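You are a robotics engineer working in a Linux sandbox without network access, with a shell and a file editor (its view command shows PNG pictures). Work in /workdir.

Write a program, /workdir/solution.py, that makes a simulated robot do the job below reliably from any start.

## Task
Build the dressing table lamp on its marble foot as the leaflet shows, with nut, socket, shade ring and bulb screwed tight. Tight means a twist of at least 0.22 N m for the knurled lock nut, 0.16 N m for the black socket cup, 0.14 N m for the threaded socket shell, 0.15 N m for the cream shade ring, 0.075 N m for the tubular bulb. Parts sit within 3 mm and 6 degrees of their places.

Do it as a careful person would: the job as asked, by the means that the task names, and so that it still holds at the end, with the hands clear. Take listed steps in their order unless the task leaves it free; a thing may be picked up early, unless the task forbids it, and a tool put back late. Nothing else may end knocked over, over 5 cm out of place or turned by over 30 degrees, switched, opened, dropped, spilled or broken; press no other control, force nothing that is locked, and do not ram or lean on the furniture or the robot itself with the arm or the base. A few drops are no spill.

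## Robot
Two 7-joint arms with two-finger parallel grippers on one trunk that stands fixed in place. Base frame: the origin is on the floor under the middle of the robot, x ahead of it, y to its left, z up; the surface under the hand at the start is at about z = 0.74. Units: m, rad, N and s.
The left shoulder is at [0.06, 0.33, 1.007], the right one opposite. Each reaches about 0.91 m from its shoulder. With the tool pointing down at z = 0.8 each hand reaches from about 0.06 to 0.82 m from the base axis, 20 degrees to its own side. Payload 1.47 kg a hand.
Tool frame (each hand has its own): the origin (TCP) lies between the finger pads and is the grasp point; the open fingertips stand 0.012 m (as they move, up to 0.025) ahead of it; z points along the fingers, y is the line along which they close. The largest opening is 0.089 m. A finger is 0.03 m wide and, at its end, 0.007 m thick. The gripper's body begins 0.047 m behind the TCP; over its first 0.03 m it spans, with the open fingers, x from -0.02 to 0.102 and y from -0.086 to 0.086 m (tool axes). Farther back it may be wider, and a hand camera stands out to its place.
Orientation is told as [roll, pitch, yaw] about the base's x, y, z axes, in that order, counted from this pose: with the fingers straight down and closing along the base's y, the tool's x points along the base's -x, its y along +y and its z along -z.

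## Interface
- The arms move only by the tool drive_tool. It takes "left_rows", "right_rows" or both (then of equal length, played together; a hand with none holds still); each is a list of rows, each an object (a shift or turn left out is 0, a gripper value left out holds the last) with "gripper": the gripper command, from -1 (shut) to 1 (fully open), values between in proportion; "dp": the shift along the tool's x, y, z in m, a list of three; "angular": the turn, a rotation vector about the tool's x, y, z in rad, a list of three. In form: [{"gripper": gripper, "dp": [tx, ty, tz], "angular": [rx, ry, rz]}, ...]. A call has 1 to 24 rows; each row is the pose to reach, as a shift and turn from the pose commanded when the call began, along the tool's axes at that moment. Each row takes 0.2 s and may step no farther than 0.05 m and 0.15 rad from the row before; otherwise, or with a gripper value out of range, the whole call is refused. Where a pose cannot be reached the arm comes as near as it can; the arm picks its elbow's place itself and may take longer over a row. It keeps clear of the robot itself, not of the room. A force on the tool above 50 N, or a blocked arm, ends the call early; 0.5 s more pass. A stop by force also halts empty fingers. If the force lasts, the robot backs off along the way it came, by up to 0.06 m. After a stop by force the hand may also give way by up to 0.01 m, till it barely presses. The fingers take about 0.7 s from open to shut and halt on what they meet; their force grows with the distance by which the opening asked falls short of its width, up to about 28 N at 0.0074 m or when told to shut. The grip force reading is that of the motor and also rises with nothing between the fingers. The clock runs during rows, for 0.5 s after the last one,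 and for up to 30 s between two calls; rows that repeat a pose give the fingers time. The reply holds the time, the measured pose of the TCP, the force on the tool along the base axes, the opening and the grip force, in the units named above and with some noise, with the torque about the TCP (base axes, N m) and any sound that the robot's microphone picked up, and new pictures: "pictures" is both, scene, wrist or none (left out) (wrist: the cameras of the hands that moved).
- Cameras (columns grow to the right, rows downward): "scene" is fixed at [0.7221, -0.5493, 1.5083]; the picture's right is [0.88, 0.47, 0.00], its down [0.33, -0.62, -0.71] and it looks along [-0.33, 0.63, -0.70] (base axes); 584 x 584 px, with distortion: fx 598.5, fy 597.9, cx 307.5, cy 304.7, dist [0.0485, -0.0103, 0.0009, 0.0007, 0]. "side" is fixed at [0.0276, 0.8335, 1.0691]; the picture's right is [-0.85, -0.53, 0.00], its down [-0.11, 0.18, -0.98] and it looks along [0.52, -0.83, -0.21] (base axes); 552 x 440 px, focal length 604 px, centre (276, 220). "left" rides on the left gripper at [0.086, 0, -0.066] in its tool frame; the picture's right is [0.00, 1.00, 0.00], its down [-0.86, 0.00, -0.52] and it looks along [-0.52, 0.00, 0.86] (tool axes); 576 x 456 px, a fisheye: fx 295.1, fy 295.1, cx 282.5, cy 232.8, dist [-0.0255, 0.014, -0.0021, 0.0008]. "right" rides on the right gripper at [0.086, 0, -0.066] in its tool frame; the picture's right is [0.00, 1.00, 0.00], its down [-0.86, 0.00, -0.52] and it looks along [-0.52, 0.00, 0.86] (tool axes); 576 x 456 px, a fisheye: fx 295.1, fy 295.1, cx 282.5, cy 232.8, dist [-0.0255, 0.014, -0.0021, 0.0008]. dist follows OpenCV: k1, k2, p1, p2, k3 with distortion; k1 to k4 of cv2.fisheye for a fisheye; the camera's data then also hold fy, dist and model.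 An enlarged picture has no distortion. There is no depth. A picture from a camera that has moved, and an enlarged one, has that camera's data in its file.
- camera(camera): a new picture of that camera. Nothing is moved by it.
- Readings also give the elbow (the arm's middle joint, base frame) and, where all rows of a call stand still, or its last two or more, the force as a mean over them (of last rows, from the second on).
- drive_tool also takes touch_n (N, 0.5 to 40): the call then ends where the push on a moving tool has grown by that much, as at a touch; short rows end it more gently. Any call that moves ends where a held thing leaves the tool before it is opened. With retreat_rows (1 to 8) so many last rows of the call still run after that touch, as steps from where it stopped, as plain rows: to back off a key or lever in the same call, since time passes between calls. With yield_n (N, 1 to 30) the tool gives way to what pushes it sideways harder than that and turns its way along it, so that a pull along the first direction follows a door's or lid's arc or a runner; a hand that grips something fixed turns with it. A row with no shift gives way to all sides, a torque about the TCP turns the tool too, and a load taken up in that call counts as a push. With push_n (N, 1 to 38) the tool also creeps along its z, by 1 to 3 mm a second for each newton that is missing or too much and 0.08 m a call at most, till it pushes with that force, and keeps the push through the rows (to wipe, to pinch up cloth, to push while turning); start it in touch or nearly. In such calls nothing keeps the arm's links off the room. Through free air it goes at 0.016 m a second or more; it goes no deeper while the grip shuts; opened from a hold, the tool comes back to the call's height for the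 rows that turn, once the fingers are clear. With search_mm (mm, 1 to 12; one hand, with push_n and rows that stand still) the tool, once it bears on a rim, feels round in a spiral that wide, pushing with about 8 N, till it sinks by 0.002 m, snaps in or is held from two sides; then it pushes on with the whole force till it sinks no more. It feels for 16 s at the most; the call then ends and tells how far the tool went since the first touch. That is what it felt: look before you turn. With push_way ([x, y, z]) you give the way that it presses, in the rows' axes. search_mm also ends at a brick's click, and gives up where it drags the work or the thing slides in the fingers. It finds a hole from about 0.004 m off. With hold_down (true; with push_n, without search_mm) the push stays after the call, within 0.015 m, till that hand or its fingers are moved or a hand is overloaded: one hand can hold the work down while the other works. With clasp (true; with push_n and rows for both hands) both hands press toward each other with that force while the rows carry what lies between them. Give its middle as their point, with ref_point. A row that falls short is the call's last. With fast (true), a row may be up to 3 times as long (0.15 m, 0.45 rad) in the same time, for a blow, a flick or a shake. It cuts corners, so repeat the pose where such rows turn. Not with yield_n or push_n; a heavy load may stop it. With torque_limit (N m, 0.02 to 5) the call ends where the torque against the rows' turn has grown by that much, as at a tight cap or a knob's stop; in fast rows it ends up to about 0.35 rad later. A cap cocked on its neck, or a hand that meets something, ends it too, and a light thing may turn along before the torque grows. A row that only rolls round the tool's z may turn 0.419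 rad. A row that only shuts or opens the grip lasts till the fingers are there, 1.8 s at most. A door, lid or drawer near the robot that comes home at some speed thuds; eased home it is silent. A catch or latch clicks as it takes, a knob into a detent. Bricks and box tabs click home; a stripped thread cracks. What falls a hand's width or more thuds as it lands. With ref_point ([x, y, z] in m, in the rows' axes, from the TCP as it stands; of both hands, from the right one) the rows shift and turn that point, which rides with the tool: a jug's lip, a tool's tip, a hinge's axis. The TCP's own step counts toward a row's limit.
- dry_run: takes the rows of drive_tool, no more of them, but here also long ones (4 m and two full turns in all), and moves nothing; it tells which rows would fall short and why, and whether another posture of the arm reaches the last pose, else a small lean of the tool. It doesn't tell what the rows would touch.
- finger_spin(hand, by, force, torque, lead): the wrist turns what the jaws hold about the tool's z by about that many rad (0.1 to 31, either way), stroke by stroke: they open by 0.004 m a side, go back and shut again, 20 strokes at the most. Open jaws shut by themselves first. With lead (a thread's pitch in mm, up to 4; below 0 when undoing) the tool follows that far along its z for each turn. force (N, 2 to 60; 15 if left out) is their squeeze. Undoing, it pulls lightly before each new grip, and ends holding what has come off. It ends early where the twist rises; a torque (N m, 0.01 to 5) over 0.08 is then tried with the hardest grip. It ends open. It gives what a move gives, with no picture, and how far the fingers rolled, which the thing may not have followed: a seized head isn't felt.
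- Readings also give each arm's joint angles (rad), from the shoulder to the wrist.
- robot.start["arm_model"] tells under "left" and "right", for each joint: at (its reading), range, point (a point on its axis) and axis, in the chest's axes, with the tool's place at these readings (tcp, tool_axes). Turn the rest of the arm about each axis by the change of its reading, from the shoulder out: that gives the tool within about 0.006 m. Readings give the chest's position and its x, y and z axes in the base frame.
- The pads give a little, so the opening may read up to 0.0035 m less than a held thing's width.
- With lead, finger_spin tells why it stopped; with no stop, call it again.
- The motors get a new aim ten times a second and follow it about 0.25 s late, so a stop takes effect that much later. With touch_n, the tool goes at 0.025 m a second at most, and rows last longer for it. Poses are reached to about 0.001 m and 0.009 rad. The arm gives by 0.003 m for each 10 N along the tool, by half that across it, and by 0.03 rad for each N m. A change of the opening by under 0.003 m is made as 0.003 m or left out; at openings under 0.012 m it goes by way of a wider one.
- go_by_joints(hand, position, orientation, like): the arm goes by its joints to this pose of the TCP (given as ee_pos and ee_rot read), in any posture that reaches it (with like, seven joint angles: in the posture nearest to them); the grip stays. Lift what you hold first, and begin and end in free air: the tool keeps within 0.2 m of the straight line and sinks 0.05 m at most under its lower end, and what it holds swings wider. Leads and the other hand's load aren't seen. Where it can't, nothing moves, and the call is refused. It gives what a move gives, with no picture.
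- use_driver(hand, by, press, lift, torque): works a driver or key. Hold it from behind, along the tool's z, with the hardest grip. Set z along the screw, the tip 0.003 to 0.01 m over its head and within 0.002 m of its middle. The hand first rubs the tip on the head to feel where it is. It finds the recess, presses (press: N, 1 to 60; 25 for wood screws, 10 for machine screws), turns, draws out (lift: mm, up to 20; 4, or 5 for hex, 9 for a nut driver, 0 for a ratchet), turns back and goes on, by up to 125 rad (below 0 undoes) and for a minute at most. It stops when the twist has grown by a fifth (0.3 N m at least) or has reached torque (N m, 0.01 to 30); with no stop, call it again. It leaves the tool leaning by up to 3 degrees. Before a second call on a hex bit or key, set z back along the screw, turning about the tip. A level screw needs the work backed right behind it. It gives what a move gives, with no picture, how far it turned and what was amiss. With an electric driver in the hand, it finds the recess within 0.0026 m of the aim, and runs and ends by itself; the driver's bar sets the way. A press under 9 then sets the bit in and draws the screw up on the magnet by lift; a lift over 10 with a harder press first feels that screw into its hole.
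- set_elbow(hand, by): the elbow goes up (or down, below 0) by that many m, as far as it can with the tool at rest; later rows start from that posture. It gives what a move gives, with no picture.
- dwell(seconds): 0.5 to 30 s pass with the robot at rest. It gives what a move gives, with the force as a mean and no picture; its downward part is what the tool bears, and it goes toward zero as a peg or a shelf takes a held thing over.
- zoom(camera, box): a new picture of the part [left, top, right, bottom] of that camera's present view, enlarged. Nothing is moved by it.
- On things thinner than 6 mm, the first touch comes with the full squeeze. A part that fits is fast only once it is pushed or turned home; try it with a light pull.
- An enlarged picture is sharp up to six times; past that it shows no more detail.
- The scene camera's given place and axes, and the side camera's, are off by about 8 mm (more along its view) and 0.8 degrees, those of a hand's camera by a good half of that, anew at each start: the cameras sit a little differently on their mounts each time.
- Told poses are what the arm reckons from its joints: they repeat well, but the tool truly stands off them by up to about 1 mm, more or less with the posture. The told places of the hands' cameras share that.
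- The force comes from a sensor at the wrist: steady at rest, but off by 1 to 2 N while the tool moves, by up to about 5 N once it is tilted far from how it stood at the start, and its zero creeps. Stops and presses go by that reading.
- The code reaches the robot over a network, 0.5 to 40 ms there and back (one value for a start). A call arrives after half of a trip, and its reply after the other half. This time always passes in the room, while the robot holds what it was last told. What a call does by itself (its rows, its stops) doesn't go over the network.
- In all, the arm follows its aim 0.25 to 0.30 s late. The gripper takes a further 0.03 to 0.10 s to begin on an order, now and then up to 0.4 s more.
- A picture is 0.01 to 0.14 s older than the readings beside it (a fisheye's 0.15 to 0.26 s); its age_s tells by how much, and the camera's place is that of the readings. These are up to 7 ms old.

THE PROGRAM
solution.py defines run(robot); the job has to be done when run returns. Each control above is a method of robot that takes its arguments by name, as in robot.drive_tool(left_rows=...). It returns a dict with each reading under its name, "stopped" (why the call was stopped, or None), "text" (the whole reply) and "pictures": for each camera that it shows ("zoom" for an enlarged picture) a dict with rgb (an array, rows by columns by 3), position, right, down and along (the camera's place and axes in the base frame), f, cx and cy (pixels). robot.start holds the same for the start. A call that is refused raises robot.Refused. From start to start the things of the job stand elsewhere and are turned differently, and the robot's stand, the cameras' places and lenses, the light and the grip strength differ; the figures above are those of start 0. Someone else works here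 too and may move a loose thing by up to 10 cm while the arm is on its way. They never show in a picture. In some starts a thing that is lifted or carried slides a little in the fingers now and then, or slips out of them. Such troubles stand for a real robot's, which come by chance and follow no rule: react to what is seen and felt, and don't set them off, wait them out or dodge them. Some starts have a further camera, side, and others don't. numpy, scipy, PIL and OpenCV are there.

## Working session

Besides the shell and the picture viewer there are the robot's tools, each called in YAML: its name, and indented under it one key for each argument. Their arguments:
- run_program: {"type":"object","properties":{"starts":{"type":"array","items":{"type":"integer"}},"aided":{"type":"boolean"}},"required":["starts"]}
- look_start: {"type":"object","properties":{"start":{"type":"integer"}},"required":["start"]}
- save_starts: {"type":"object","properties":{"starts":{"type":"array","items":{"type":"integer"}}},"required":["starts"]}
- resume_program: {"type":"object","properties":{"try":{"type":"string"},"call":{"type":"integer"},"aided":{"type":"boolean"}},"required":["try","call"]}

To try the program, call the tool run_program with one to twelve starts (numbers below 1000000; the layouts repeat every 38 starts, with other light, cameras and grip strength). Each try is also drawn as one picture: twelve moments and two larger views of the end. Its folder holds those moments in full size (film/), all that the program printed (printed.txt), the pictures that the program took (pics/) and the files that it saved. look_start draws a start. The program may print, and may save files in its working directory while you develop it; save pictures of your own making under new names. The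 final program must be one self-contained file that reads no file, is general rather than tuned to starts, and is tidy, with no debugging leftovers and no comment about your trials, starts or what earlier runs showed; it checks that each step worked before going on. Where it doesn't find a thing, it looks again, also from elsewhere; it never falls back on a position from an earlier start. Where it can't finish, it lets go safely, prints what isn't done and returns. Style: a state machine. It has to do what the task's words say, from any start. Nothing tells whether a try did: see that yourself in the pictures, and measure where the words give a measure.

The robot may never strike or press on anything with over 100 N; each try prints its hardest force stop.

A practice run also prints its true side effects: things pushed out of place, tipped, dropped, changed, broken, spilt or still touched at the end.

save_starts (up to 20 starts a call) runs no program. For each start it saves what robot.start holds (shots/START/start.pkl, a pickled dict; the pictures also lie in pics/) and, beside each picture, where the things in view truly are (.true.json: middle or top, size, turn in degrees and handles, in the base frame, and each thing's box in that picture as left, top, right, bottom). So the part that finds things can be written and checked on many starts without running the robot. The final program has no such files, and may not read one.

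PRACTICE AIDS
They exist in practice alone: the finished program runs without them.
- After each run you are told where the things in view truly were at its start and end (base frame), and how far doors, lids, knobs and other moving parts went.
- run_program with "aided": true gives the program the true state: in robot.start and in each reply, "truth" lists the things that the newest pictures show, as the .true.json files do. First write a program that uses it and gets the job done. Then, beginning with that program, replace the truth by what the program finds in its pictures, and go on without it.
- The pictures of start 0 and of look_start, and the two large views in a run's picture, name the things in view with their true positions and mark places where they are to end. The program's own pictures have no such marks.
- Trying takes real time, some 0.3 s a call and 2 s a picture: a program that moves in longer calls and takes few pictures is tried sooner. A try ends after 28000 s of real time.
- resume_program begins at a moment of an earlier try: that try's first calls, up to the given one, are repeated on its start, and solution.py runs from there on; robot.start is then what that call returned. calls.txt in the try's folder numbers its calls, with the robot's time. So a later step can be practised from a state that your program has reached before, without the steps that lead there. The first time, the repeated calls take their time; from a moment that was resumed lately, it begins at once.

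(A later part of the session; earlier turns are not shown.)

```bash
cd /workdir; cat src/e_bench.py; cat dev/tr.sh
```

```text
# ---------------------------------------------------------------- what stands where

SURE = 0.6


class Relief:
    """The heights that a hand has to keep above; things count as wider by the margin."""

    def __init__(self, ground, heights, margin):
        self.close = np.maximum(cv2.dilate(ground, disc(0.002)), cv2.dilate(heights, disc(margin)))
        self.near = cv2.dilate(self.close, disc(0.006)) + 0.003
        self.far = cv2.dilate(self.near, np.ones((19, 19), np.uint8)) + 0.018
        self.over_all = np.maximum(self.far, MAT_Z + CHIMNEY.height + 0.012)
        self.arm_room = cv2.dilate(self.near, np.ones((45, 45), np.uint8)) + 0.05

    @staticmethod
    def above(points, heights):
        return bool(np.all(points[:, 2] > heights[cell_of(points)]))

    def clears(self, pose, gap):
        """Whether the hand fits there, and so may come straight down to there."""
        fingers, rest = hand_points(round(gap, 3))
        R = pose.R
        return (self.above(pose.p + fingers @ R.T, self.close)
                and self.above(pose.p + rest @ R.T, self.near))

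    def clears_arm(self, chain, q, shoulder_room=0.22):
        p, R, joints, _ = chain.forward(q)
        links = np.linspace([joints[3], joints[4], joints[6]],
                            [joints[4], joints[6], p - 0.19 * R[:, 2]], 6).reshape(-1, 3)
        other_shoulder = chain.shoulder[:2] * (1, -1)
        return (np.linalg.norm(links[:, :2] - other_shoulder, axis=1).min() > shoulder_room
                and self.above(links, self.arm_room))

    def passes(self, chain, q, points, care):
        """Whether these points of the tool's frame have room to swing by.

        With care of 1 so must the arm; with 2 they also pass over any part not known of.
        """
        p, R, _, _ = chain.forward(q)
        return (self.above(p + points @ R.T, self.over_all if care > 1 else self.far)
                and (care < 1 or self.clears_arm(chain, q, 0.2)))

    def admits(self, chain, pose, gap, most_strain=np.inf):
        """Whether the arm reaches the pose and has room there."""
        q = chain.solve(pose) if self.clears(pose, gap) else None
        return q is not None and strain(q) < most_strain and self.clears_arm(chain, q)


class Bench:
    """The table with its mat, the loose things, and the lamp from its foot upwards."""

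    def __init__(self, shoulders):
        self.shoulders = shoulders
        self.things, self.lamp, self.rejected = [], [], []
        self.mat_seen, self.mat, self.table, self.bare, self.bulky = np.zeros(
            (5, *CELLS.shape[:2]), bool)

    def take_in(self, plan):
        self.mat_seen |= plan.mat
        self.mat = filled(self.mat_seen, lambda cells: cv2.boxPoints(cv2.minAreaRect(cells)))
        self.table |= plan.table
        self.bare |= plan.bare
        clutter = self.table & ~self.bare & ~self.mat
        self.bulky = clutter & grown(grown(clutter, -0.035), 0.04)

    def missing(self, expected, least_match=0.0):
        """Those of the expected shapes whose place is not known."""
        left = list(expected)
        for thing in self.things:
            if thing.shape in left and thing.match > least_match:
                left.remove(thing.shape)
        return left

    def apart_from(self, thing):
        return [other for other in self.things if not other.overlaps(thing)]

    def reject(self, thing):
        self.things.remove(thing)
        self.rejected.append(thing)

    def unlikeliness(self, thing):
        """It counts against a find to lie far from the mat, or to have been rejected before."""
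        times = sum(old.shape is thing.shape and old.overlaps(thing) for old in self.rejected)
        return 0.07 * (times + (not grown(self.mat, 0.12)[cell_of(thing.p)]))

    def forget_moved(self, plan):
        """Drops the near things in whose place the picture shows bare ground."""
        def is_gone(thing):
            cells = plan.covered(thing)
            return (np.linalg.norm((thing.p - plan.view.p)[:2]) < 0.35 and cells.any()
                    and plan.bare[cells].mean() > 0.8)

        self.things = [thing for thing in self.things if not is_gone(thing)]

    def accounted_for(self, plan):
        """The cells of known things, and of whatever is too big to be a part."""
        too_big = grown(opened(~plan.bare, 0.04), 0.004)
        return np.any([too_big, *map(plan.covered, self.things + self.lamp)], axis=0)

    def spots_to_look_at(self, plan):
        """Cells in the patches that no known thing accounts for, each with a point over it."""
        patchy = plan.odd & ~grown(self.accounted_for(plan), 0.004) & grown(self.mat, 0.25)
        depth = cv2.distanceTransform(patchy.astype(np.uint8), cv2.DIST_L2, 5) * CELL
        while depth.max() > 0.005:
            cell = np.unravel_index(depth.argmax(), depth.shape)
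            depth[np.linalg.norm(CELLS - CELLS[cell], axis=2) < 0.035] = 0
            sight = plan.view.p - np.r_[CELLS[cell], MAT_Z]
            yield cell, np.r_[CELLS[cell], MAT_Z] + 0.012 * sight / sight[2]

    def identify(self, plan, zoom, expected):
        """Looks closely at the plan view's patches for the shapes that are missing or in doubt."""
        doubtful = [thing for thing in self.things if thing.match <= SURE]
        self.things = [thing for thing in self.things if thing.match > SURE]
        to_beat = {thing.shape: thing.match for thing in doubtful}
        spots = [(cell, point, zoom(point, 0.075)) for cell, point
                 in islice(self.spots_to_look_at(plan), 30 if self.missing(expected) else 0)]
        for axes, least in ((STANDING, 0.67), (ANY_WAY, 0.5)):
            shapes = list(dict.fromkeys(self.missing(expected)))
            taken = self.accounted_for(plan)
            found = [thing for cell, point, view in spots if shapes and not taken[cell]
                     for thing in recognise(view, point, shapes, axes, self.ground,
                                            self.things + self.lamp)]
            for thing in found:
                thing.match -= self.unlikeliness(thing)
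            for thing in sorted(found, key=lambda thing: -thing.match - 2 * thing.shape.size):
                cells = plan.covered(thing)
                if (thing.match > max(least, to_beat.get(thing.shape, 0))
                        and thing.shape in self.missing(expected)
                        and cells.sum() < 2 * (cells & ~taken).sum()
                        and cells.sum() < 3 * (cells & plan.odd).sum()):
                    self.things.append(thing)
                    taken |= cells
        for thing in doubtful:
            if thing.shape in self.missing(expected) and self.apart_from(thing) == self.things:
                self.things.append(thing)

    @property
    def ground(self):
        """The levels on which loose things can rest."""
        ground = np.where(self.mat, MAT_Z, TABLE_Z).astype(np.float32)
        ground[np.linalg.norm(CELLS - self.foot.p[:2], axis=2) < 0.068] = FOOT_Z
        return ground

    @property
    def foot(self):
        return self.lamp[0]

    def place_lamp(self, foot):
        self.lamp = [foot] + [part.moved(foot.p - self.foot.p) for part in self.lamp[1:]]

    def on_lamp(self, height):
        return np.r_[self.foot.p[:2], height]

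    @property
    def lamp_top(self):
        return max(thing.points[:, 2].max() for thing in self.lamp)

    def free_spots(self, relief, shape):
        """Places on the mat with room for the shape, the roomiest first."""
        room = cv2.distanceTransform((relief.close < MAT_Z + 0.001).astype(np.uint8), cv2.DIST_L2, 5)
        room = room * CELL * grown(self.mat, -shape.size - 0.012)
        for _ in range(10):
            cell = np.unravel_index(room.argmax(), room.shape)
            if room[cell] > shape.size + 0.01:
                yield np.r_[CELLS[cell], MAT_Z]
            room[np.linalg.norm(CELLS - CELLS[cell], axis=2) < 0.07] = 0

    def heights(self, without=()):
        """Bulky things count as slopes that rise away from the robot, as the leaflet does."""
        slope = np.minimum(1.5 * CELL * np.cumsum(self.bulky, axis=0), 0.27)
        heights = (TABLE_Z + np.where(self.bulky, 0.008 + slope, 0)).astype(np.float32)
        pieces = [piece for thing in self.things + self.lamp if thing not in without
                  for piece in thing.pieces]
        for piece in sorted(pieces, key=lambda piece: piece[:, 2].max()):
            corners = np.round((piece[:, 1::-1] - CORNER[::-1]) / CELL * 8).astype(np.int32)
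            cv2.fillConvexPoly(heights, cv2.convexHull(corners), piece[:, 2].max(), shift=3)
        for shoulder in self.shoulders:
            heights[np.linalg.norm(CELLS - shoulder[:2], axis=2) < 0.08] = shoulder[2] + 0.06
        return heights

    def relief(self, without=(), margin=0.004):
        return Relief(self.ground, self.heights(without), margin)
#!/bin/bash
# tr.sh glob pattern before after
for d in runs/$1; do sed 's/ p=/ /g; s/ax=\[-\?0.0, -\?0.0, -\?1.0\]//g; s/drive_tool/dt/; s/go_by_joints/gj/; s/ t[0-9.]* [0-9.]*+[0-9.]* / /; s/ \[\(-\?[0-9.]*,\)\{6\}-\?[0-9.]*\]//; s/{.touch_n.: \([0-9]*\)}/T\1/' $d/log.txt | grep -v ' zoom ' | grep -B$3 -A$4 -- "$2" | cut -c1-${5:-190} | sed "s/^/${d##*start}: /"; done
```

```bash
cd /workdir; dev/tr.sh '022_start28' 'TROUBLE' 22 8 260 | head -70
```

```text
28: # ===== SCREW bulb troubles 0
28: 414 dt r  [0.4453,-0.1321,1.0497] [0.0,-0.3,-2.491] [0.2,1.1,-1.0] 0.0379  
28: 415 dt r  [0.4415,-0.1351,1.0469] [0.002,0.002,-2.49] [0.0,1.1,-0.5] 0.0379  
28: 416 dt r  [0.4416,-0.1351,0.9941] [0.002,0.002,-2.49] [-0.3,0.9,-0.4] 0.0379  
28: 417 finger_spin r {'by': 15.707963267948966, 'lead': 2.5, 'torque': 0.095} [0.4421,-0.1351,0.989] [-0.002,-0.005,-2.711] [0.1,1.0,-0.8] 0.0321 the twist at the wrist rose to the torque asked for ['fingers rolled: 12.549', 'strokes: 7']
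28: # ===== CHECK bulb troubles 0
28: 418 dt r  [0.442,-0.1348,1.0433] [-0.002,-0.004,-2.711] [-0.2,0.9,-0.9] 0.0323  
28: # lamp bulb [441.8, -135.1, 964.0]  m=0.74 -> bulb [441.3, -135.4, 964.0]  m=0.75 ERR [-1.7, -0.4, -0.0] tilt 0/0 yaw -45.0
28: # ===== CHOOSE glass chimney troubles 0
28: # ===== APPROACH glass chimney troubles 0
28: # grasp right [ 0.6357 -0.1792  0.7768] [6.1267 0.5495 0.3084] firm 8.2 open 60 down [0.3428 0.101  0.8088] [ 4.1316 -1.      0.    ]
28: 420 dt r  [0.4415,-0.135,1.0933] [-0.002,-0.005,-2.711] [0.0,1.0,-0.6] 0.0323  
28: 421 gj r  [0.6361,-0.1797,1.1156] [0.309,-0.545,-0.158] [-0.7,0.7,-0.3] 0.0323  
28: 422 dt r  [0.6361,-0.1797,1.1156] [0.309,-0.545,-0.158] [-0.7,0.9,-0.2] 0.0601  
28: 423 dt r  [0.6353,-0.1791,0.8407] [0.311,-0.548,-0.161] [-0.8,0.5,0.2] 0.0601  
28: # examine chimney [652.9, -175.7, 764.0] ax=[-1.0, -0.008, -0.0] m=0.81 -> chimney [651.1, -172.8, 764.0] ax=[-1.0, -0.009, 0.005] m=0.80 ERR [-1.9, 0.2, 0.0] tilt 90/90 yaw 91.0
28: # ===== PICK glass chimney troubles 0
28: 425 dt r  [0.6339,-0.1761,0.8408] [0.311,-0.548,-0.161] [-1.0,1.0,-0.2] 0.0603  
28: 426 dt r T6 [0.6335,-0.1766,0.7763] [0.311,-0.548,-0.161] [-0.8,1.1,-0.2] 0.0601  
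28: 427 dt r  [0.6334,-0.1763,0.7764] [0.303,-0.543,-0.155] [-1.0,1.2,0.0] 0.0468  
28: 428 dt r  [0.6337,-0.1761,0.8409] [0.303,-0.543,-0.155] [-0.8,0.9,-1.2] 0.0468  
28: # ===== SET_DOWN glass chimney troubles 0
28: # !!!!! TROUBLE there is no free way for the right arm
28: # ===== RECOVER glass chimney troubles 1
28: 429 dt r  [0.6337,-0.1762,0.8408] [0.303,-0.543,-0.155] [-0.6,0.8,-0.8] 0.0468  
28: # ===== PUT_BACK glass chimney troubles 1
28: # ===== SET_DOWN glass chimney troubles 1
28: # !!!!! TROUBLE there is no free way for the right arm
28: # ===== RECOVER glass chimney troubles 2
28: 430 dt r  [0.6337,-0.1762,0.8408] [0.303,-0.543,-0.155] [-0.7,0.7,-0.8] 0.0468  
28: # ===== PUT_BACK glass chimney troubles 2
28: # ===== SET_DOWN glass chimney troubles 2
28: # !!!!! TROUBLE there is no free way for the right arm
28: # ===== RECOVER glass chimney troubles 3
28: 431 dt r  [0.6337,-0.1762,0.8408] [0.303,-0.543,-0.155] [-0.6,0.9,-1.1] 0.0468  
28: # ===== PUT_BACK glass chimney troubles 3
28: # ===== SET_DOWN glass chimney troubles 3
28: # !!!!! TROUBLE there is no free way for the right arm
28: # ===== RECOVER glass chimney troubles 4
28: 432 dt r  [0.6337,-0.1762,0.8408] [0.303,-0.543,-0.155] [-0.6,0.5,-0.9] 0.0468  
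28: # ===== PUT_BACK glass chimney troubles 4
28: # ===== SET_DOWN glass chimney troubles 4
28: # !!!!! TROUBLE there is no free way for the right arm
28: # ===== RECOVER glass chimney troubles 5
28: 433 dt r  [0.6337,-0.1762,0.8408] [0.303,-0.543,-0.155] [-0.6,0.9,-0.7] 0.0468  
28: # ===== PUT_BACK glass chimney troubles 5
28: # ===== SET_DOWN glass chimney troubles 5
28: # !!!!! TROUBLE there is no free way for the right arm
28: # ===== RECOVER glass chimney troubles 6
28: 434 dt r  [0.6337,-0.1762,0.8408] [0.303,-0.543,-0.155] [-0.7,0.7,-0.9] 0.0468  
28: # ===== PUT_BACK glass chimney troubles 6
28: # ===== SET_DOWN glass chimney troubles 6
28: # !!!!! TROUBLE there is no free way for the right arm
28: # ===== RECOVER glass chimney troubles 7
28: 435 dt r  [0.6337,-0.1762,0.8408] [0.303,-0.543,-0.155] [-0.6,0.7,-1.1] 0.0468  
28: # ===== PUT_BACK glass chimney troubles 7
28: # ===== SET_DOWN glass chimney troubles 7
28: # !!!!! TROUBLE there is no free way for the right arm
28: # ===== RECOVER glass chimney troubles 8
28: 436 dt r  [0.6337,-0.1762,0.8408] [0.303,-0.543,-0.155] [-0.7,1.0,-1.1] 0.0468  
28: # ===== PUT_BACK glass chimney troubles 8
28: # ===== SET_DOWN glass chimney troubles 8
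28: # !!!!! TROUBLE there is no free way for the right arm
28: # ===== RECOVER glass chimney troubles 9
28: 437 dt r  [0.6337,-0.1762,0.8408] [0.303,-0.543,-0.155] [-0.6,0.8,-1.0] 0.0468  
28: # ===== PUT_BACK glass chimney troubles 9
28: # ===== SET_DOWN glass chimney troubles 9
28: # !!!!! TROUBLE there is no free way for the right arm
28: # ===== RECOVER glass chimney troubles 10
28: 438 dt r  [0.6337,-0.1762,0.8408] [0.303,-0.543,-0.155] [-0.8,1.0,-0.9] 0.0468  
```

View /workdir/runs/022_start28/film.png

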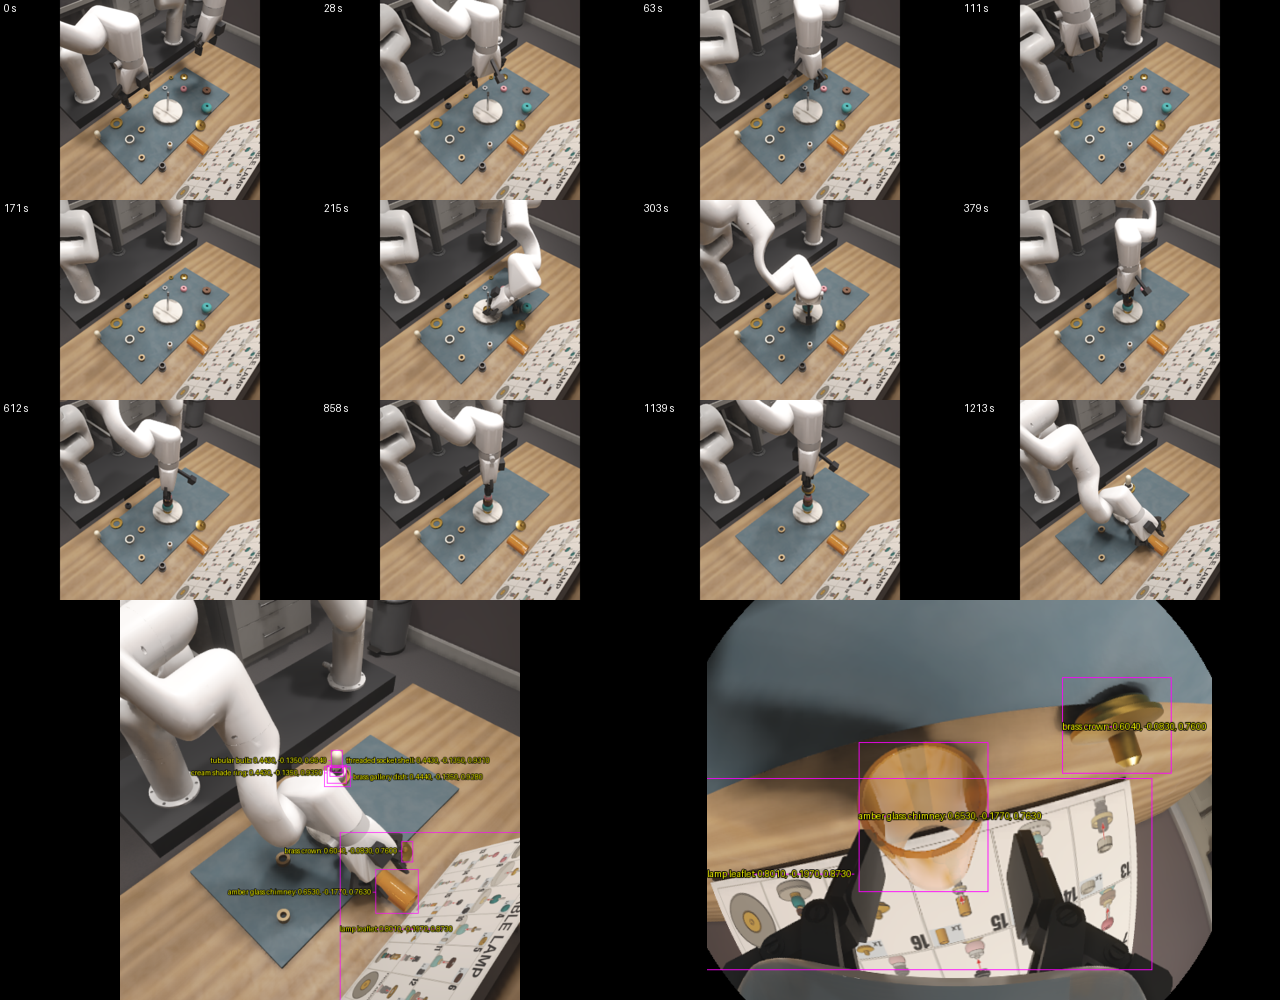

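```bash
cd /workdir; dev/tr.sh '022_start9' 'TROUBLE' 12 10 200 | tail -62; dev/tr.sh '022_start25' 'TROUBLE' 12 10 200
```

```text
9: # !!!!! TROUBLE stopped in row 5 (left hand): the held thing left the tool; the commanded pose is now the measured one
9: # ===== RECOVER brass plinth troubles 1
9: 90 dt l  [0.4005,0.254,0.8084] [-0.002,-0.639,3.138] [-0.2,0.6,0.6] 0.0  
9: # !!!!! TROUBLE the brass plinth has slipped out of the fingers
9: # ===== RECOVER brass plinth troubles 2
9: 91 dt l  [0.4005,0.254,0.8084] [-0.002,-0.639,3.138] [-0.2,0.5,0.7] 0.058  
9: 92 dt l  [0.4005,0.254,0.8084] [-0.002,-0.639,3.138] [-0.1,0.7,0.6] 0.058  
9: # ===== INSPECT brass plinth troubles 2
9: 93 dt l  [0.4002,0.2538,0.9585] [-0.002,-0.637,3.138] [-0.1,0.4,0.7] 0.058  
9: 94 gj l  [0.4939,0.0135,0.9619] [-0.002,-0.002,2.604] [-0.1,0.2,0.1] 0.058  
9: 95 dt l  [0.494,0.0138,0.9621] [-0.002,0.0,2.604] [-0.1,0.3,0.7] 0.0888  
9: 96 dt l  [0.494,0.0138,0.9621] [-0.002,0.0,2.604] [-0.1,0.4,0.4] 0.0888  
9: # lamp plinth [494.2, 13.3, 781.0]  m=0.00 -> plinth [491.8, 14.5, 781.0]  m=0.17 ERR [99.8, -239.5, 26.0] tilt 0/0 yaw -90.0
9: # lamp end [494.2, 13.3, 891.0]  m=0.00 -> end [494.1, 13.0, 891.0]  m=0.90 
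9: --
9: 299 dt r  [0.4185,-0.1138,0.7939] [0.003,-0.002,-1.665] [0.3,-0.1,0.3] 0.0204  
9: 300 dt r  [0.4189,-0.1143,0.8325] [0.002,-0.002,-1.665] [0.2,-0.4,-0.3] 0.0204  
9: # ===== ALIGN porcelain core troubles 0
9: 301 dt r  [0.4186,-0.1141,0.9826] [0.002,-0.002,-1.665] [0.1,-0.4,-0.5] 0.0204  
9: 302 gj r  [0.4942,0.0139,1.0024] [-0.002,0.003,-1.177] [0.0,-0.4,-0.5] 0.0204  
9: 303 dt r  [0.4941,0.0135,1.0025] [-0.002,0.003,-1.178] [0.3,-0.4,-0.5] 0.0204  
9: # load core [-0.2, 0.0, 24.6]  m=0.00 spin=-13.7 -> core [0.0, -0.4, 24.7] ax=[-0.0, -0.002, -1.0] m=0.75 spin=-99.3 ERR [-0.3, -0.6, -0.2] tilt 0/1 yaw -53.0
9: # lamp cup [493.6, 12.5, 906.0]  m=0.83 spin=36.3 -> cup [492.7, 14.5, 906.0]  m=0.81 spin=36.5 ERR [-0.3, -0.5, -1.0] tilt 0/0 yaw 36.0
9: # ===== PUT_ON porcelain core troubles 0
9: 306 dt r  [0.4928,0.0149,0.9669] [-0.002,-0.005,-1.094] [0.1,-0.3,-0.4] 0.0204  
9: 307 dt r T8 [0.4924,0.0149,0.9618] [-0.002,-0.005,-1.094] [-0.8,-0.5,0.0] 0.0204 stopped in row 8 (right hand): TOUCH 
9: 308 dt r T8 [0.4923,0.0149,0.9618] [-0.002,-0.005,-1.094] [-0.5,-0.7,0.6] 0.0204 stopped in row 5 (right hand): TOUCH 
9: # !!!!! TROUBLE the porcelain core did not go down
9: # ===== RECOVER porcelain core troubles 1
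9: 309 dt r  [0.4925,0.015,0.9823] [0.0,-0.005,-1.094] [-0.1,-0.6,-0.5] 0.0204  
9: # ===== ALIGN porcelain core troubles 1
9: 310 dt r  [0.4922,0.0147,1.0075] [0.0,-0.005,-1.094] [0.0,-0.5,-0.2] 0.0204  
9: 311 gj r  [0.4946,0.0138,1.003] [-0.007,0.002,-1.103] [0.0,-0.5,-0.5] 0.0204  
9: 312 dt r  [0.4945,0.0137,1.0028] [-0.007,0.0,-1.101] [0.3,-0.5,-0.4] 0.0204  
9: # load core [0.0, -0.4, 24.7] ax=[-0.0, -0.002, -1.0] m=0.75 spin=-99.3 -> core [0.2, 0.0, 24.9] ax=[-0.0, -0.003, -1.0] m=0.74 spin=-100.0 ERR [0.2, -0.2, -0.1] tilt 0/1 yaw -49.0
9: # lamp cup [493.6, 12.5, 906.0]  m=0.83 spin=36.3 -> cup [492.8, 14.7, 906.0]  m=0.81 spin=36.4 ERR [-0.2, -0.3, -1.0] tilt 0/0 yaw 36.0
9: # ===== PUT_ON porcelain core troubles 1
9: 315 dt r  [0.4924,0.0146,0.9672] [0.0,0.0,-1.112] [0.0,-0.7,-0.6] 0.0204  
9: --
9: 430 gj r  [0.2994,-0.5201,1.1001] [0.002,0.0,-3.138] [-0.3,-0.4,-0.5] 0.0643  
9: 431 dt r  [0.3001,-0.5199,1.1001] [0.002,0.0,-3.138] [-0.2,-0.8,-0.6] 0.0643  
9: 432 gj l  [0.6292,0.0305,0.8988] [-0.002,-0.299,-2.882] [-0.2,0.8,0.4] 0.0413  
9: 433 dt l  [0.6289,0.0306,0.8986] [-0.003,-0.3,-2.882] [-0.5,0.8,0.7] 0.0304  
9: 434 dt l  [0.6288,0.0309,0.8237] [-0.003,-0.3,-2.882] [-0.4,0.3,0.7] 0.0304  
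9: # examine crown [631.1, 31.4, 763.0]  m=0.82 -> crown [630.5, 31.9, 763.0]  m=0.83 ERR [0.5, -2.1, -0.0] tilt 0/0 yaw -157.0
9: # ===== PICK brass crown troubles 0
9: 436 dt l  [0.6288,0.0308,0.8238] [-0.003,-0.3,-2.882] [-0.2,0.4,0.6] 0.0304  
9: 437 dt l T6 [0.6284,0.0317,0.7918] [-0.003,-0.302,-2.881] [-0.5,0.8,0.7] 0.0304  
9: 438 dt l  [0.6286,0.0317,0.7921] [-0.003,-0.3,-2.882] [0.0,0.7,1.6] 0.0139  
9: 439 dt l  [0.6283,0.0316,0.8235] [-0.004,-0.302,-2.882] [-0.1,0.6,-0.2] 0.0139  
9: # ===== ALIGN brass crown troubles 0
9: # !!!!! TROUBLE there is no free way for the left arm
9: # ===== RECOVER brass crown troubles 1
9: 440 dt l  [0.6283,0.0316,0.8234] [-0.004,-0.302,-2.882] [-0.2,0.5,-0.1] 0.0139  
9: # ===== ALIGN brass crown troubles 1
9: 441 dt l  [0.6278,0.0319,0.8985] [-0.004,-0.3,-2.881] [-0.5,0.7,0.1] 0.0139  
9: 442 gj l  [0.4939,0.0112,1.1682] [-0.004,-0.3,-1.585] [0.2,0.3,0.1] 0.0139  
9: 443 dt l  [0.4942,0.0114,1.0931] [-0.003,-0.302,-1.585] [-0.2,0.4,-0.2] 0.0139  
9: # load crown [10.3, 0.0, 27.0] ax=[-0.296, 0.0, -0.955] m=0.00 -> crown [9.3, 0.6, 27.4] ax=[-0.296, -0.013, -0.955] m=0.80 ERR [0.7, -1.9, 0.1] tilt 1/0 yaw -82.0
9: # lamp chimney [495.1, 13.2, 968.5]  m=0.83 -> chimney [494.0, 12.1, 968.5]  m=0.81 ERR [1.0, -1.9, 0.5] tilt 0/0 yaw 159.0
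9: # ===== PUT_ON brass crown troubles 1
9: 446 dt l  [0.4931,0.0114,1.0574] [-0.012,-0.298,-1.583] [-0.4,0.4,0.1] 0.0139  
25: 239 dt l  [0.5156,0.1868,0.7772] [0.0,0.0,1.325] [-0.2,0.0,-0.3] 0.0355  
25: 240 dt l  [0.5155,0.1871,0.8136] [0.0,0.0,1.325] [0.6,0.0,-1.2] 0.0355  
25: # ===== ALIGN pink bead troubles 0
25: 241 dt l  [0.5152,0.187,0.9635] [0.0,0.0,1.325] [0.3,-0.2,-1.0] 0.0355  
25: 242 gj l  [0.5411,0.065,0.9699] [0.0,0.0,1.325] [0.3,-0.1,-1.1] 0.0355  
25: 243 dt l  [0.541,0.065,0.9699] [0.0,0.0,1.325] [0.3,-0.1,-1.0] 0.0355  
25: # load bead [-0.3, -0.0, 16.9]  m=0.00 -> bead [-0.0, 1.0, 17.2]  m=0.82 ERR [-0.9, -0.7, -0.3] tilt 0/0 yaw -70.0
25: # lamp end [541.5, 64.5, 891.0]  m=0.00 -> end [542.4, 63.5, 891.0]  m=0.86 
25: # ===== PUT_ON pink bead troubles 0
25: 246 dt l  [0.5434,0.0631,0.9343] [0.0,0.0,1.325] [0.4,-0.2,-0.9] 0.0355  
25: 247 dt l T8 [0.5432,0.0637,0.9274] [0.002,-0.002,1.325] [-0.1,0.2,-0.7] 0.0355 stopped in row 9 (left hand): TOUCH 
25: 248 dt l T8 [0.5433,0.0633,0.9269] [0.002,0.0,1.323] [-0.1,0.0,-1.1] 0.0355 stopped in row 5 (left hand): TOUCH 
25: # !!!!! TROUBLE the pink bead did not go down
25: # ===== RECOVER pink bead troubles 1
25: 249 dt l  [0.543,0.0632,0.9507] [0.001,0.0,1.323] [0.1,0.1,-0.8] 0.0355  
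25: # ===== ALIGN pink bead troubles 1
25: 250 dt l  [0.5435,0.0631,0.9768] [0.001,0.0,1.323] [0.1,-0.1,-1.0] 0.0355  
25: 251 gj l  [0.5415,0.0653,0.9704] [0.0,0.0,2.624] [0.4,-0.1,-1.0] 0.0355  
25: 252 dt l  [0.5423,0.0652,0.9699] [0.0,0.0,2.621] [0.2,0.0,-1.0] 0.0355  
25: # load bead [-0.0, 1.0, 17.2]  m=0.82 -> bead [-2.3, 0.9, 17.1] ax=[0.065, -0.017, -0.998] m=0.83 ERR [-1.2, -0.4, -0.2] tilt 4/3 yaw 5.0
25: # lamp end [541.5, 64.5, 891.0]  m=0.00 -> end [541.7, 64.9, 891.0]  m=0.89 
25: # ===== PUT_ON pink bead troubles 1
25: 255 dt l  [0.5422,0.0647,0.9339] [-0.021,0.066,2.621] [0.2,-0.3,-0.8] 0.0355  
25: --
25: # grasp left [0.6633 0.098  0.7922] [3.6668 0.3    0.    ] firm 4.4 open 30
25: 449 dt l  [0.5415,0.065,1.1763] [0.002,-0.002,-3.14] [0.3,-0.3,-0.7] 0.064  
25: 450 gj l  [0.663,0.0981,0.9238] [-0.002,-0.299,-2.618] [0.6,0.3,-0.4] 0.064  
25: 451 dt l  [0.6633,0.0985,0.9239] [-0.002,-0.299,-2.618] [0.6,-0.1,-0.4] 0.0301  
25: 452 dt l  [0.6631,0.0983,0.8236] [-0.002,-0.299,-2.618] [0.6,0.0,-0.6] 0.0301  
25: # examine crown [665.1, 99.1, 762.9]  m=0.83 -> crown [664.2, 96.8, 763.0]  m=0.82 ERR [-1.8, -0.2, 0.0] tilt 0/0 yaw 24.0
25: # ===== PICK brass crown troubles 0
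25: 454 dt l  [0.6619,0.0956,0.8237] [-0.002,-0.299,-2.618] [0.6,0.0,-0.7] 0.0301  
25: 455 dt l T6 [0.6623,0.0955,0.7919] [-0.002,-0.299,-2.618] [0.7,-0.3,-0.3] 0.0301  
25: 456 dt l  [0.6623,0.0954,0.7921] [-0.002,-0.299,-2.618] [0.6,-0.5,-0.1] 0.0141  
25: 457 dt l  [0.6621,0.0954,0.824] [-0.002,-0.299,-2.618] [0.5,-0.1,-1.1] 0.0141  
25: # ===== ALIGN brass crown troubles 0
25: # !!!!! TROUBLE there is no free way for the left arm
25: # ===== RECOVER brass crown troubles 1
25: 458 dt l  [0.6621,0.0954,0.8239] [-0.002,-0.299,-2.618] [0.5,-0.1,-1.1] 0.0141  
25: # ===== ALIGN brass crown troubles 1
25: 459 dt l  [0.6618,0.0958,0.9241] [-0.002,-0.299,-2.618] [0.3,-0.2,-1.2] 0.0141  
25: 460 gj l  [0.5418,0.0619,1.1934] [0.002,-0.3,-1.319] [0.9,-0.1,-1.2] 0.0141  
25: 461 dt l  [0.5414,0.0624,1.0941] [0.001,-0.302,-1.319] [0.5,0.1,-1.0] 0.0141  
25: # load crown [10.7, -0.0, 26.8] ax=[-0.296, 0.0, -0.955] m=0.00 -> crown [11.8, -1.5, 26.9] ax=[-0.295, -0.005, -0.955] m=0.80 ERR [-0.9, -0.8, -0.1] tilt 0/1 yaw 98.0
25: # lamp chimney [541.3, 64.8, 968.5]  m=0.84 -> chimney [541.8, 63.5, 968.5]  m=0.82 ERR [-1.2, -0.5, 0.5] tilt 0/0 yaw 54.0
25: # ===== PUT_ON brass crown troubles 1
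25: 464 dt l  [0.5444,0.0602,1.0582] [-0.003,-0.297,-1.318] [0.5,-0.2,-1.0] 0.0141  
```

```bash
cd /workdir; dev/tr.sh '022_start30' 'no free way' 8 6 200; dev/tr.sh '022_start32' 'has slipped' 30 25 200 | grep -v '^32: [0-9]* dt' ; grep -n 'TROUBLE\|found\|grasp\|examine' runs/022_start32/log.txt | awk -F: '$1>0' | tail -90 | grep -i 'crown\|grasp' | cut -c1-220 | head -50
```

```text
30: 454 dt r  [0.6042,-0.0541,0.8236] [-0.004,-0.298,-2.763] [-0.5,-0.8,0.1] 0.0295  
30: # examine crown [606.4, -53.5, 762.9]  m=0.85 -> crown [607.8, -53.3, 763.2]  m=0.81 ERR [-0.2, 1.7, 0.2] tilt 0/0 yaw -90.0
30: # ===== PICK brass crown troubles 0
30: 456 dt r  [0.6056,-0.0548,0.8237] [-0.004,-0.298,-2.763] [-0.5,-0.7,0.0] 0.0295  
30: 457 dt r T6 [0.6063,-0.0539,0.7923] [-0.004,-0.298,-2.763] [-0.4,-0.9,0.2] 0.0295  
30: 458 dt r  [0.6064,-0.054,0.7924] [-0.004,-0.298,-2.763] [0.0,-1.1,0.7] 0.014  
30: 459 dt r  [0.6053,-0.054,0.8241] [-0.004,-0.298,-2.763] [-0.2,-0.7,-0.4] 0.014  
30: # ===== ALIGN brass crown troubles 0
30: # !!!!! TROUBLE there is no free way for the right arm
30: # ===== RECOVER brass crown troubles 1
30: 460 dt r  [0.6052,-0.054,0.824] [-0.004,-0.298,-2.763] [-0.2,-0.7,-0.6] 0.014  
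30: # ===== ALIGN brass crown troubles 1
30: 461 dt r  [0.6047,-0.0536,0.9491] [-0.004,-0.298,-2.765] [-0.2,-0.8,-0.5] 0.014  
30: 462 gj r  [0.4918,-0.0867,1.2187] [0.001,-0.302,-1.463] [-0.1,-0.9,-0.1] 0.0135  
30: 463 dt r  [0.4915,-0.0867,1.0936] [0.002,-0.302,-1.464] [0.0,-1.0,-0.5] 0.0135  
32: # examine crown [550.8, -27.7, 761.0] ax=[0.443, -0.0, 0.896] m=0.80 -> crown [553.0, -31.6, 760.3] ax=[0.379, -0.002, 0.925] m=0.92 ERR [-0.0, -1.6, 0.3] tilt 22/22 yaw -9.0
32: # ===== PICK brass crown troubles 0
32: # ===== SET_DOWN brass crown troubles 0
32: 450 gj r  [0.329,0.2318,0.8955] [-0.002,-0.003,-2.016] [0.3,-0.1,-0.8] 0.014  
32: # load crown [-0.4, 0.0, 24.3]  m=0.00 -> crown [-1.0, 0.7, 24.4]  m=0.85 ERR [0.6, -1.5, 0.7] tilt 0/0 yaw 56.0
32: # ===== CHOOSE brass crown troubles 0
32: # ===== APPROACH brass crown troubles 0
32: # grasp right [0.3275 0.2318 0.789 ] [ 4.2672 -0.      0.    ] firm 6.0 open 30
32: 458 gj r  [0.3278,0.2313,0.8951] [-0.002,-0.002,-2.017] [0.3,-0.2,-0.2] 0.0297  
32: # examine crown [327.5, 231.8, 763.0]  m=0.85 -> crown [327.4, 232.0, 763.0]  m=0.88 ERR [0.4, -1.0, 0.0] tilt 0/0 yaw 56.0
32: # ===== PICK brass crown troubles 0
32: # ===== ALIGN brass crown troubles 0
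32: # !!!!! TROUBLE the brass crown has slipped out of the fingers
32: # ===== RECOVER brass crown troubles 1
32: # ===== INSPECT brass crown troubles 1
32: 469 gj r  [0.3926,-0.0339,1.0922] [0.002,-0.004,1.298] [0.2,-0.2,0.1] 0.03  
32: # lamp crown [392.9, -33.4, 1018.0]  m=0.00 -> crown [393.1, -35.7, 1018.0]  m=0.36 ERR [129.1, -291.7, 256.0] tilt 0/139 yaw 87.0
32: # lamp chimney [393.3, -33.5, 968.5]  m=0.88 -> chimney [392.9, -36.8, 968.5]  m=0.87 ERR [-0.1, -1.8, 0.5] tilt 0/0 yaw 135.0
32: # ===== CHOOSE brass crown troubles 1
32: # ===== SURVEY brass crown troubles 1
32: 480 gj r  [0.2996,-0.5204,1.0999] [-0.004,0.002,3.136] [0.3,-0.3,0.0] 0.0888  
32: 482 gj l  [0.3268,0.2319,1.1185] [0.004,-0.003,0.0] [-0.3,0.4,0.2] 0.0333  
32: 485 camera l   
32: # found crown [263.6, 257.4, 762.3] ax=[0.628, -0.218, -0.747] m=0.75 ERR [-0.4, 1.4, 0.3] tilt 138/139 yaw 87.0
32: # missing []
32: # ===== CHOOSE brass crown troubles 1
32: # ===== APPROACH brass crown troubles 1
32: # !!!!! TROUBLE there is no way to take the brass crown
32: # ===== RECOVER brass crown troubles 2
99:# found crown p=[550.8, -27.7, 761.0] ax=[0.443, -0.0, 0.896] m=0.80 ERR [-0.2, 2.3, 0.0] tilt 26/26 yaw -8.0
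125:# grasp left [0.3614 0.2213 0.7783] [3.405 0.64  0.   ] firm 0.8 open 58
160:# grasp left [0.5241 0.1071 0.7824] [3.4072 0.55   0.    ] firm 8.4 open 67
193:# grasp left [0.5605 0.1937 0.7705] [3.1474 0.55   0.    ] firm 1.9 open 41
226:# grasp left [0.4893 0.1873 0.7769] [ 3.1482 -0.      0.    ] firm 7.0 open 60
258:# grasp right [0.2747 0.0533 0.7769] [ 1.7375 -0.1092 -0.0294] firm 4.3 open 41 down [0.4462 0.2513 0.7754] [4.1262 0.     0.    ]
269:# grasp left [0.2675 0.0525 0.7764] [ 3.14 -0.    0.  ] firm 3.3 open 41
303:# grasp right [0.2534 0.1763 0.7768] [ 3.14 -0.    0.  ] firm 8.1 open 52
337:# grasp right [0.2909 0.1004 0.7753] [ 3.1432 -0.      0.    ] firm 4.8 open 44
375:# grasp left [ 0.3179 -0.1429  0.782 ] [ 2.6176 -0.      0.    ] firm 5.5 open 48
411:# grasp right [0.2237 0.1091 0.7805] [ 3.142 -0.     0.   ] firm 8.7 open 37
444:# grasp left [ 0.3806 -0.2697  0.7863] [ 3.1432 -0.      0.    ] firm 8.7 open 42
480:# grasp right [ 0.4339 -0.1926  0.772 ] [ 3.1452 -0.      0.    ] firm 4.8 open 72
513:# grasp right [ 0.4729 -0.3632  0.7715] [ 3.1551 -0.     -0.2729] firm 8.4 open 56 down [0.336  0.24   0.7764] [4.2617 0.     0.    ]
537:# grasp right [0.3357 0.2395 0.7834] [ 4.2582 -0.      0.    ] firm 4.6 open 56
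572:# grasp left [ 0.3308 -0.2099  0.8084] [ 3.167   0.1419 -0.0826] firm 8.6 open 38
582:# grasp left [ 0.3304 -0.2063  0.8084] [ 3.1682 -0.      0.    ] firm 8.6 open 38
615:# grasp right [ 0.5407 -0.1122  0.8224] [ 3.1422 -0.      0.    ] firm 8.6 open 64
650:# grasp right [ 0.5619 -0.0277  0.7834] [ 3.1411  0.4594 -0.    ] firm 6.7 open 30 down [0.328 0.232 0.788] [4.2676 0.     0.    ]
656:# examine crown p=[550.8, -27.7, 761.0] ax=[0.443, -0.0, 0.896] m=0.80 -> crown p=[553.0, -31.6, 760.3] ax=[0.379, -0.002, 0.925] m=0.92 ERR [-0.0, -1.6, 0.3] tilt 22/22 yaw -9.0
674:# grasp right [0.3275 0.2318 0.789 ] [ 4.2672 -0.      0.    ] firm 6.0 open 30
679:# examine crown p=[327.5, 231.8, 763.0] ax=[0.0, 0.0, 1.0] m=0.85 -> crown p=[327.4, 232.0, 763.0] ax=[0.0, 0.0, 1.0] m=0.88 ERR [0.4, -1.0, 0.0] tilt 0/0 yaw 56.0
687:# !!!!! TROUBLE the brass crown has slipped out of the fingers
715:# found crown p=[263.6, 257.4, 762.3] ax=[0.628, -0.218, -0.747] m=0.75 ERR [-0.4, 1.4, 0.3] tilt 138/139 yaw 87.0
719:# !!!!! TROUBLE there is no way to take the brass crown
729:# found crown p=[263.8, 257.8, 762.2] ax=[0.626, -0.215, -0.749] m=0.70 ERR [-0.2, 1.8, 0.2] tilt 139/139 yaw 87.0
733:# !!!!! TROUBLE there is no way to take the brass crown
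749:# found crown p=[264.0, 257.5, 762.4] ax=[0.632, -0.214, -0.745] m=0.63 ERR [-0.0, 1.5, 0.4] tilt 138/139 yaw 87.0
753:# !!!!! TROUBLE there is no way to take the brass crown
772:# found crown p=[263.9, 257.7, 762.2] ax=[0.628, -0.21, -0.75] m=0.53 ERR [-0.1, 1.7, 0.2] tilt 139/139 yaw 87.0
781:# found crown p=[263.2, 257.3, 762.4] ax=[0.631, -0.218, -0.745] m=0.54 ERR [-0.8, 1.3, 0.4] tilt 138/139 yaw 87.0
828:# !!!!! TROUBLE the brass crown is hard to come by
833:# !!!!! TROUBLE there is no way to take the brass crown
888:# found crown p=[261.9, 254.9, 762.3] ax=[0.628, -0.215, -0.748] m=0.51 ERR [-2.1, -1.1, 0.3] tilt 138/139 yaw 87.0
907:# found crown p=[259.8, 254.3, 762.2] ax=[0.627, -0.213, -0.749] m=0.51 ERR [-4.2, -1.7, 0.2] tilt 139/139 yaw 87.0
933:# !!!!! TROUBLE there is no way to take the brass crown
1010:# !!!!! TROUBLE the brass crown is not in sight
1116:# !!!!! TROUBLE the brass crown is not in sight
1204:# !!!!! TROUBLE the brass crown is not in sight
1292:# !!!!! TROUBLE the brass crown is not in sight
1391:# !!!!! TROUBLE the brass crown is not in sight
1480:# !!!!! TROUBLE the brass crown is not in sight
```

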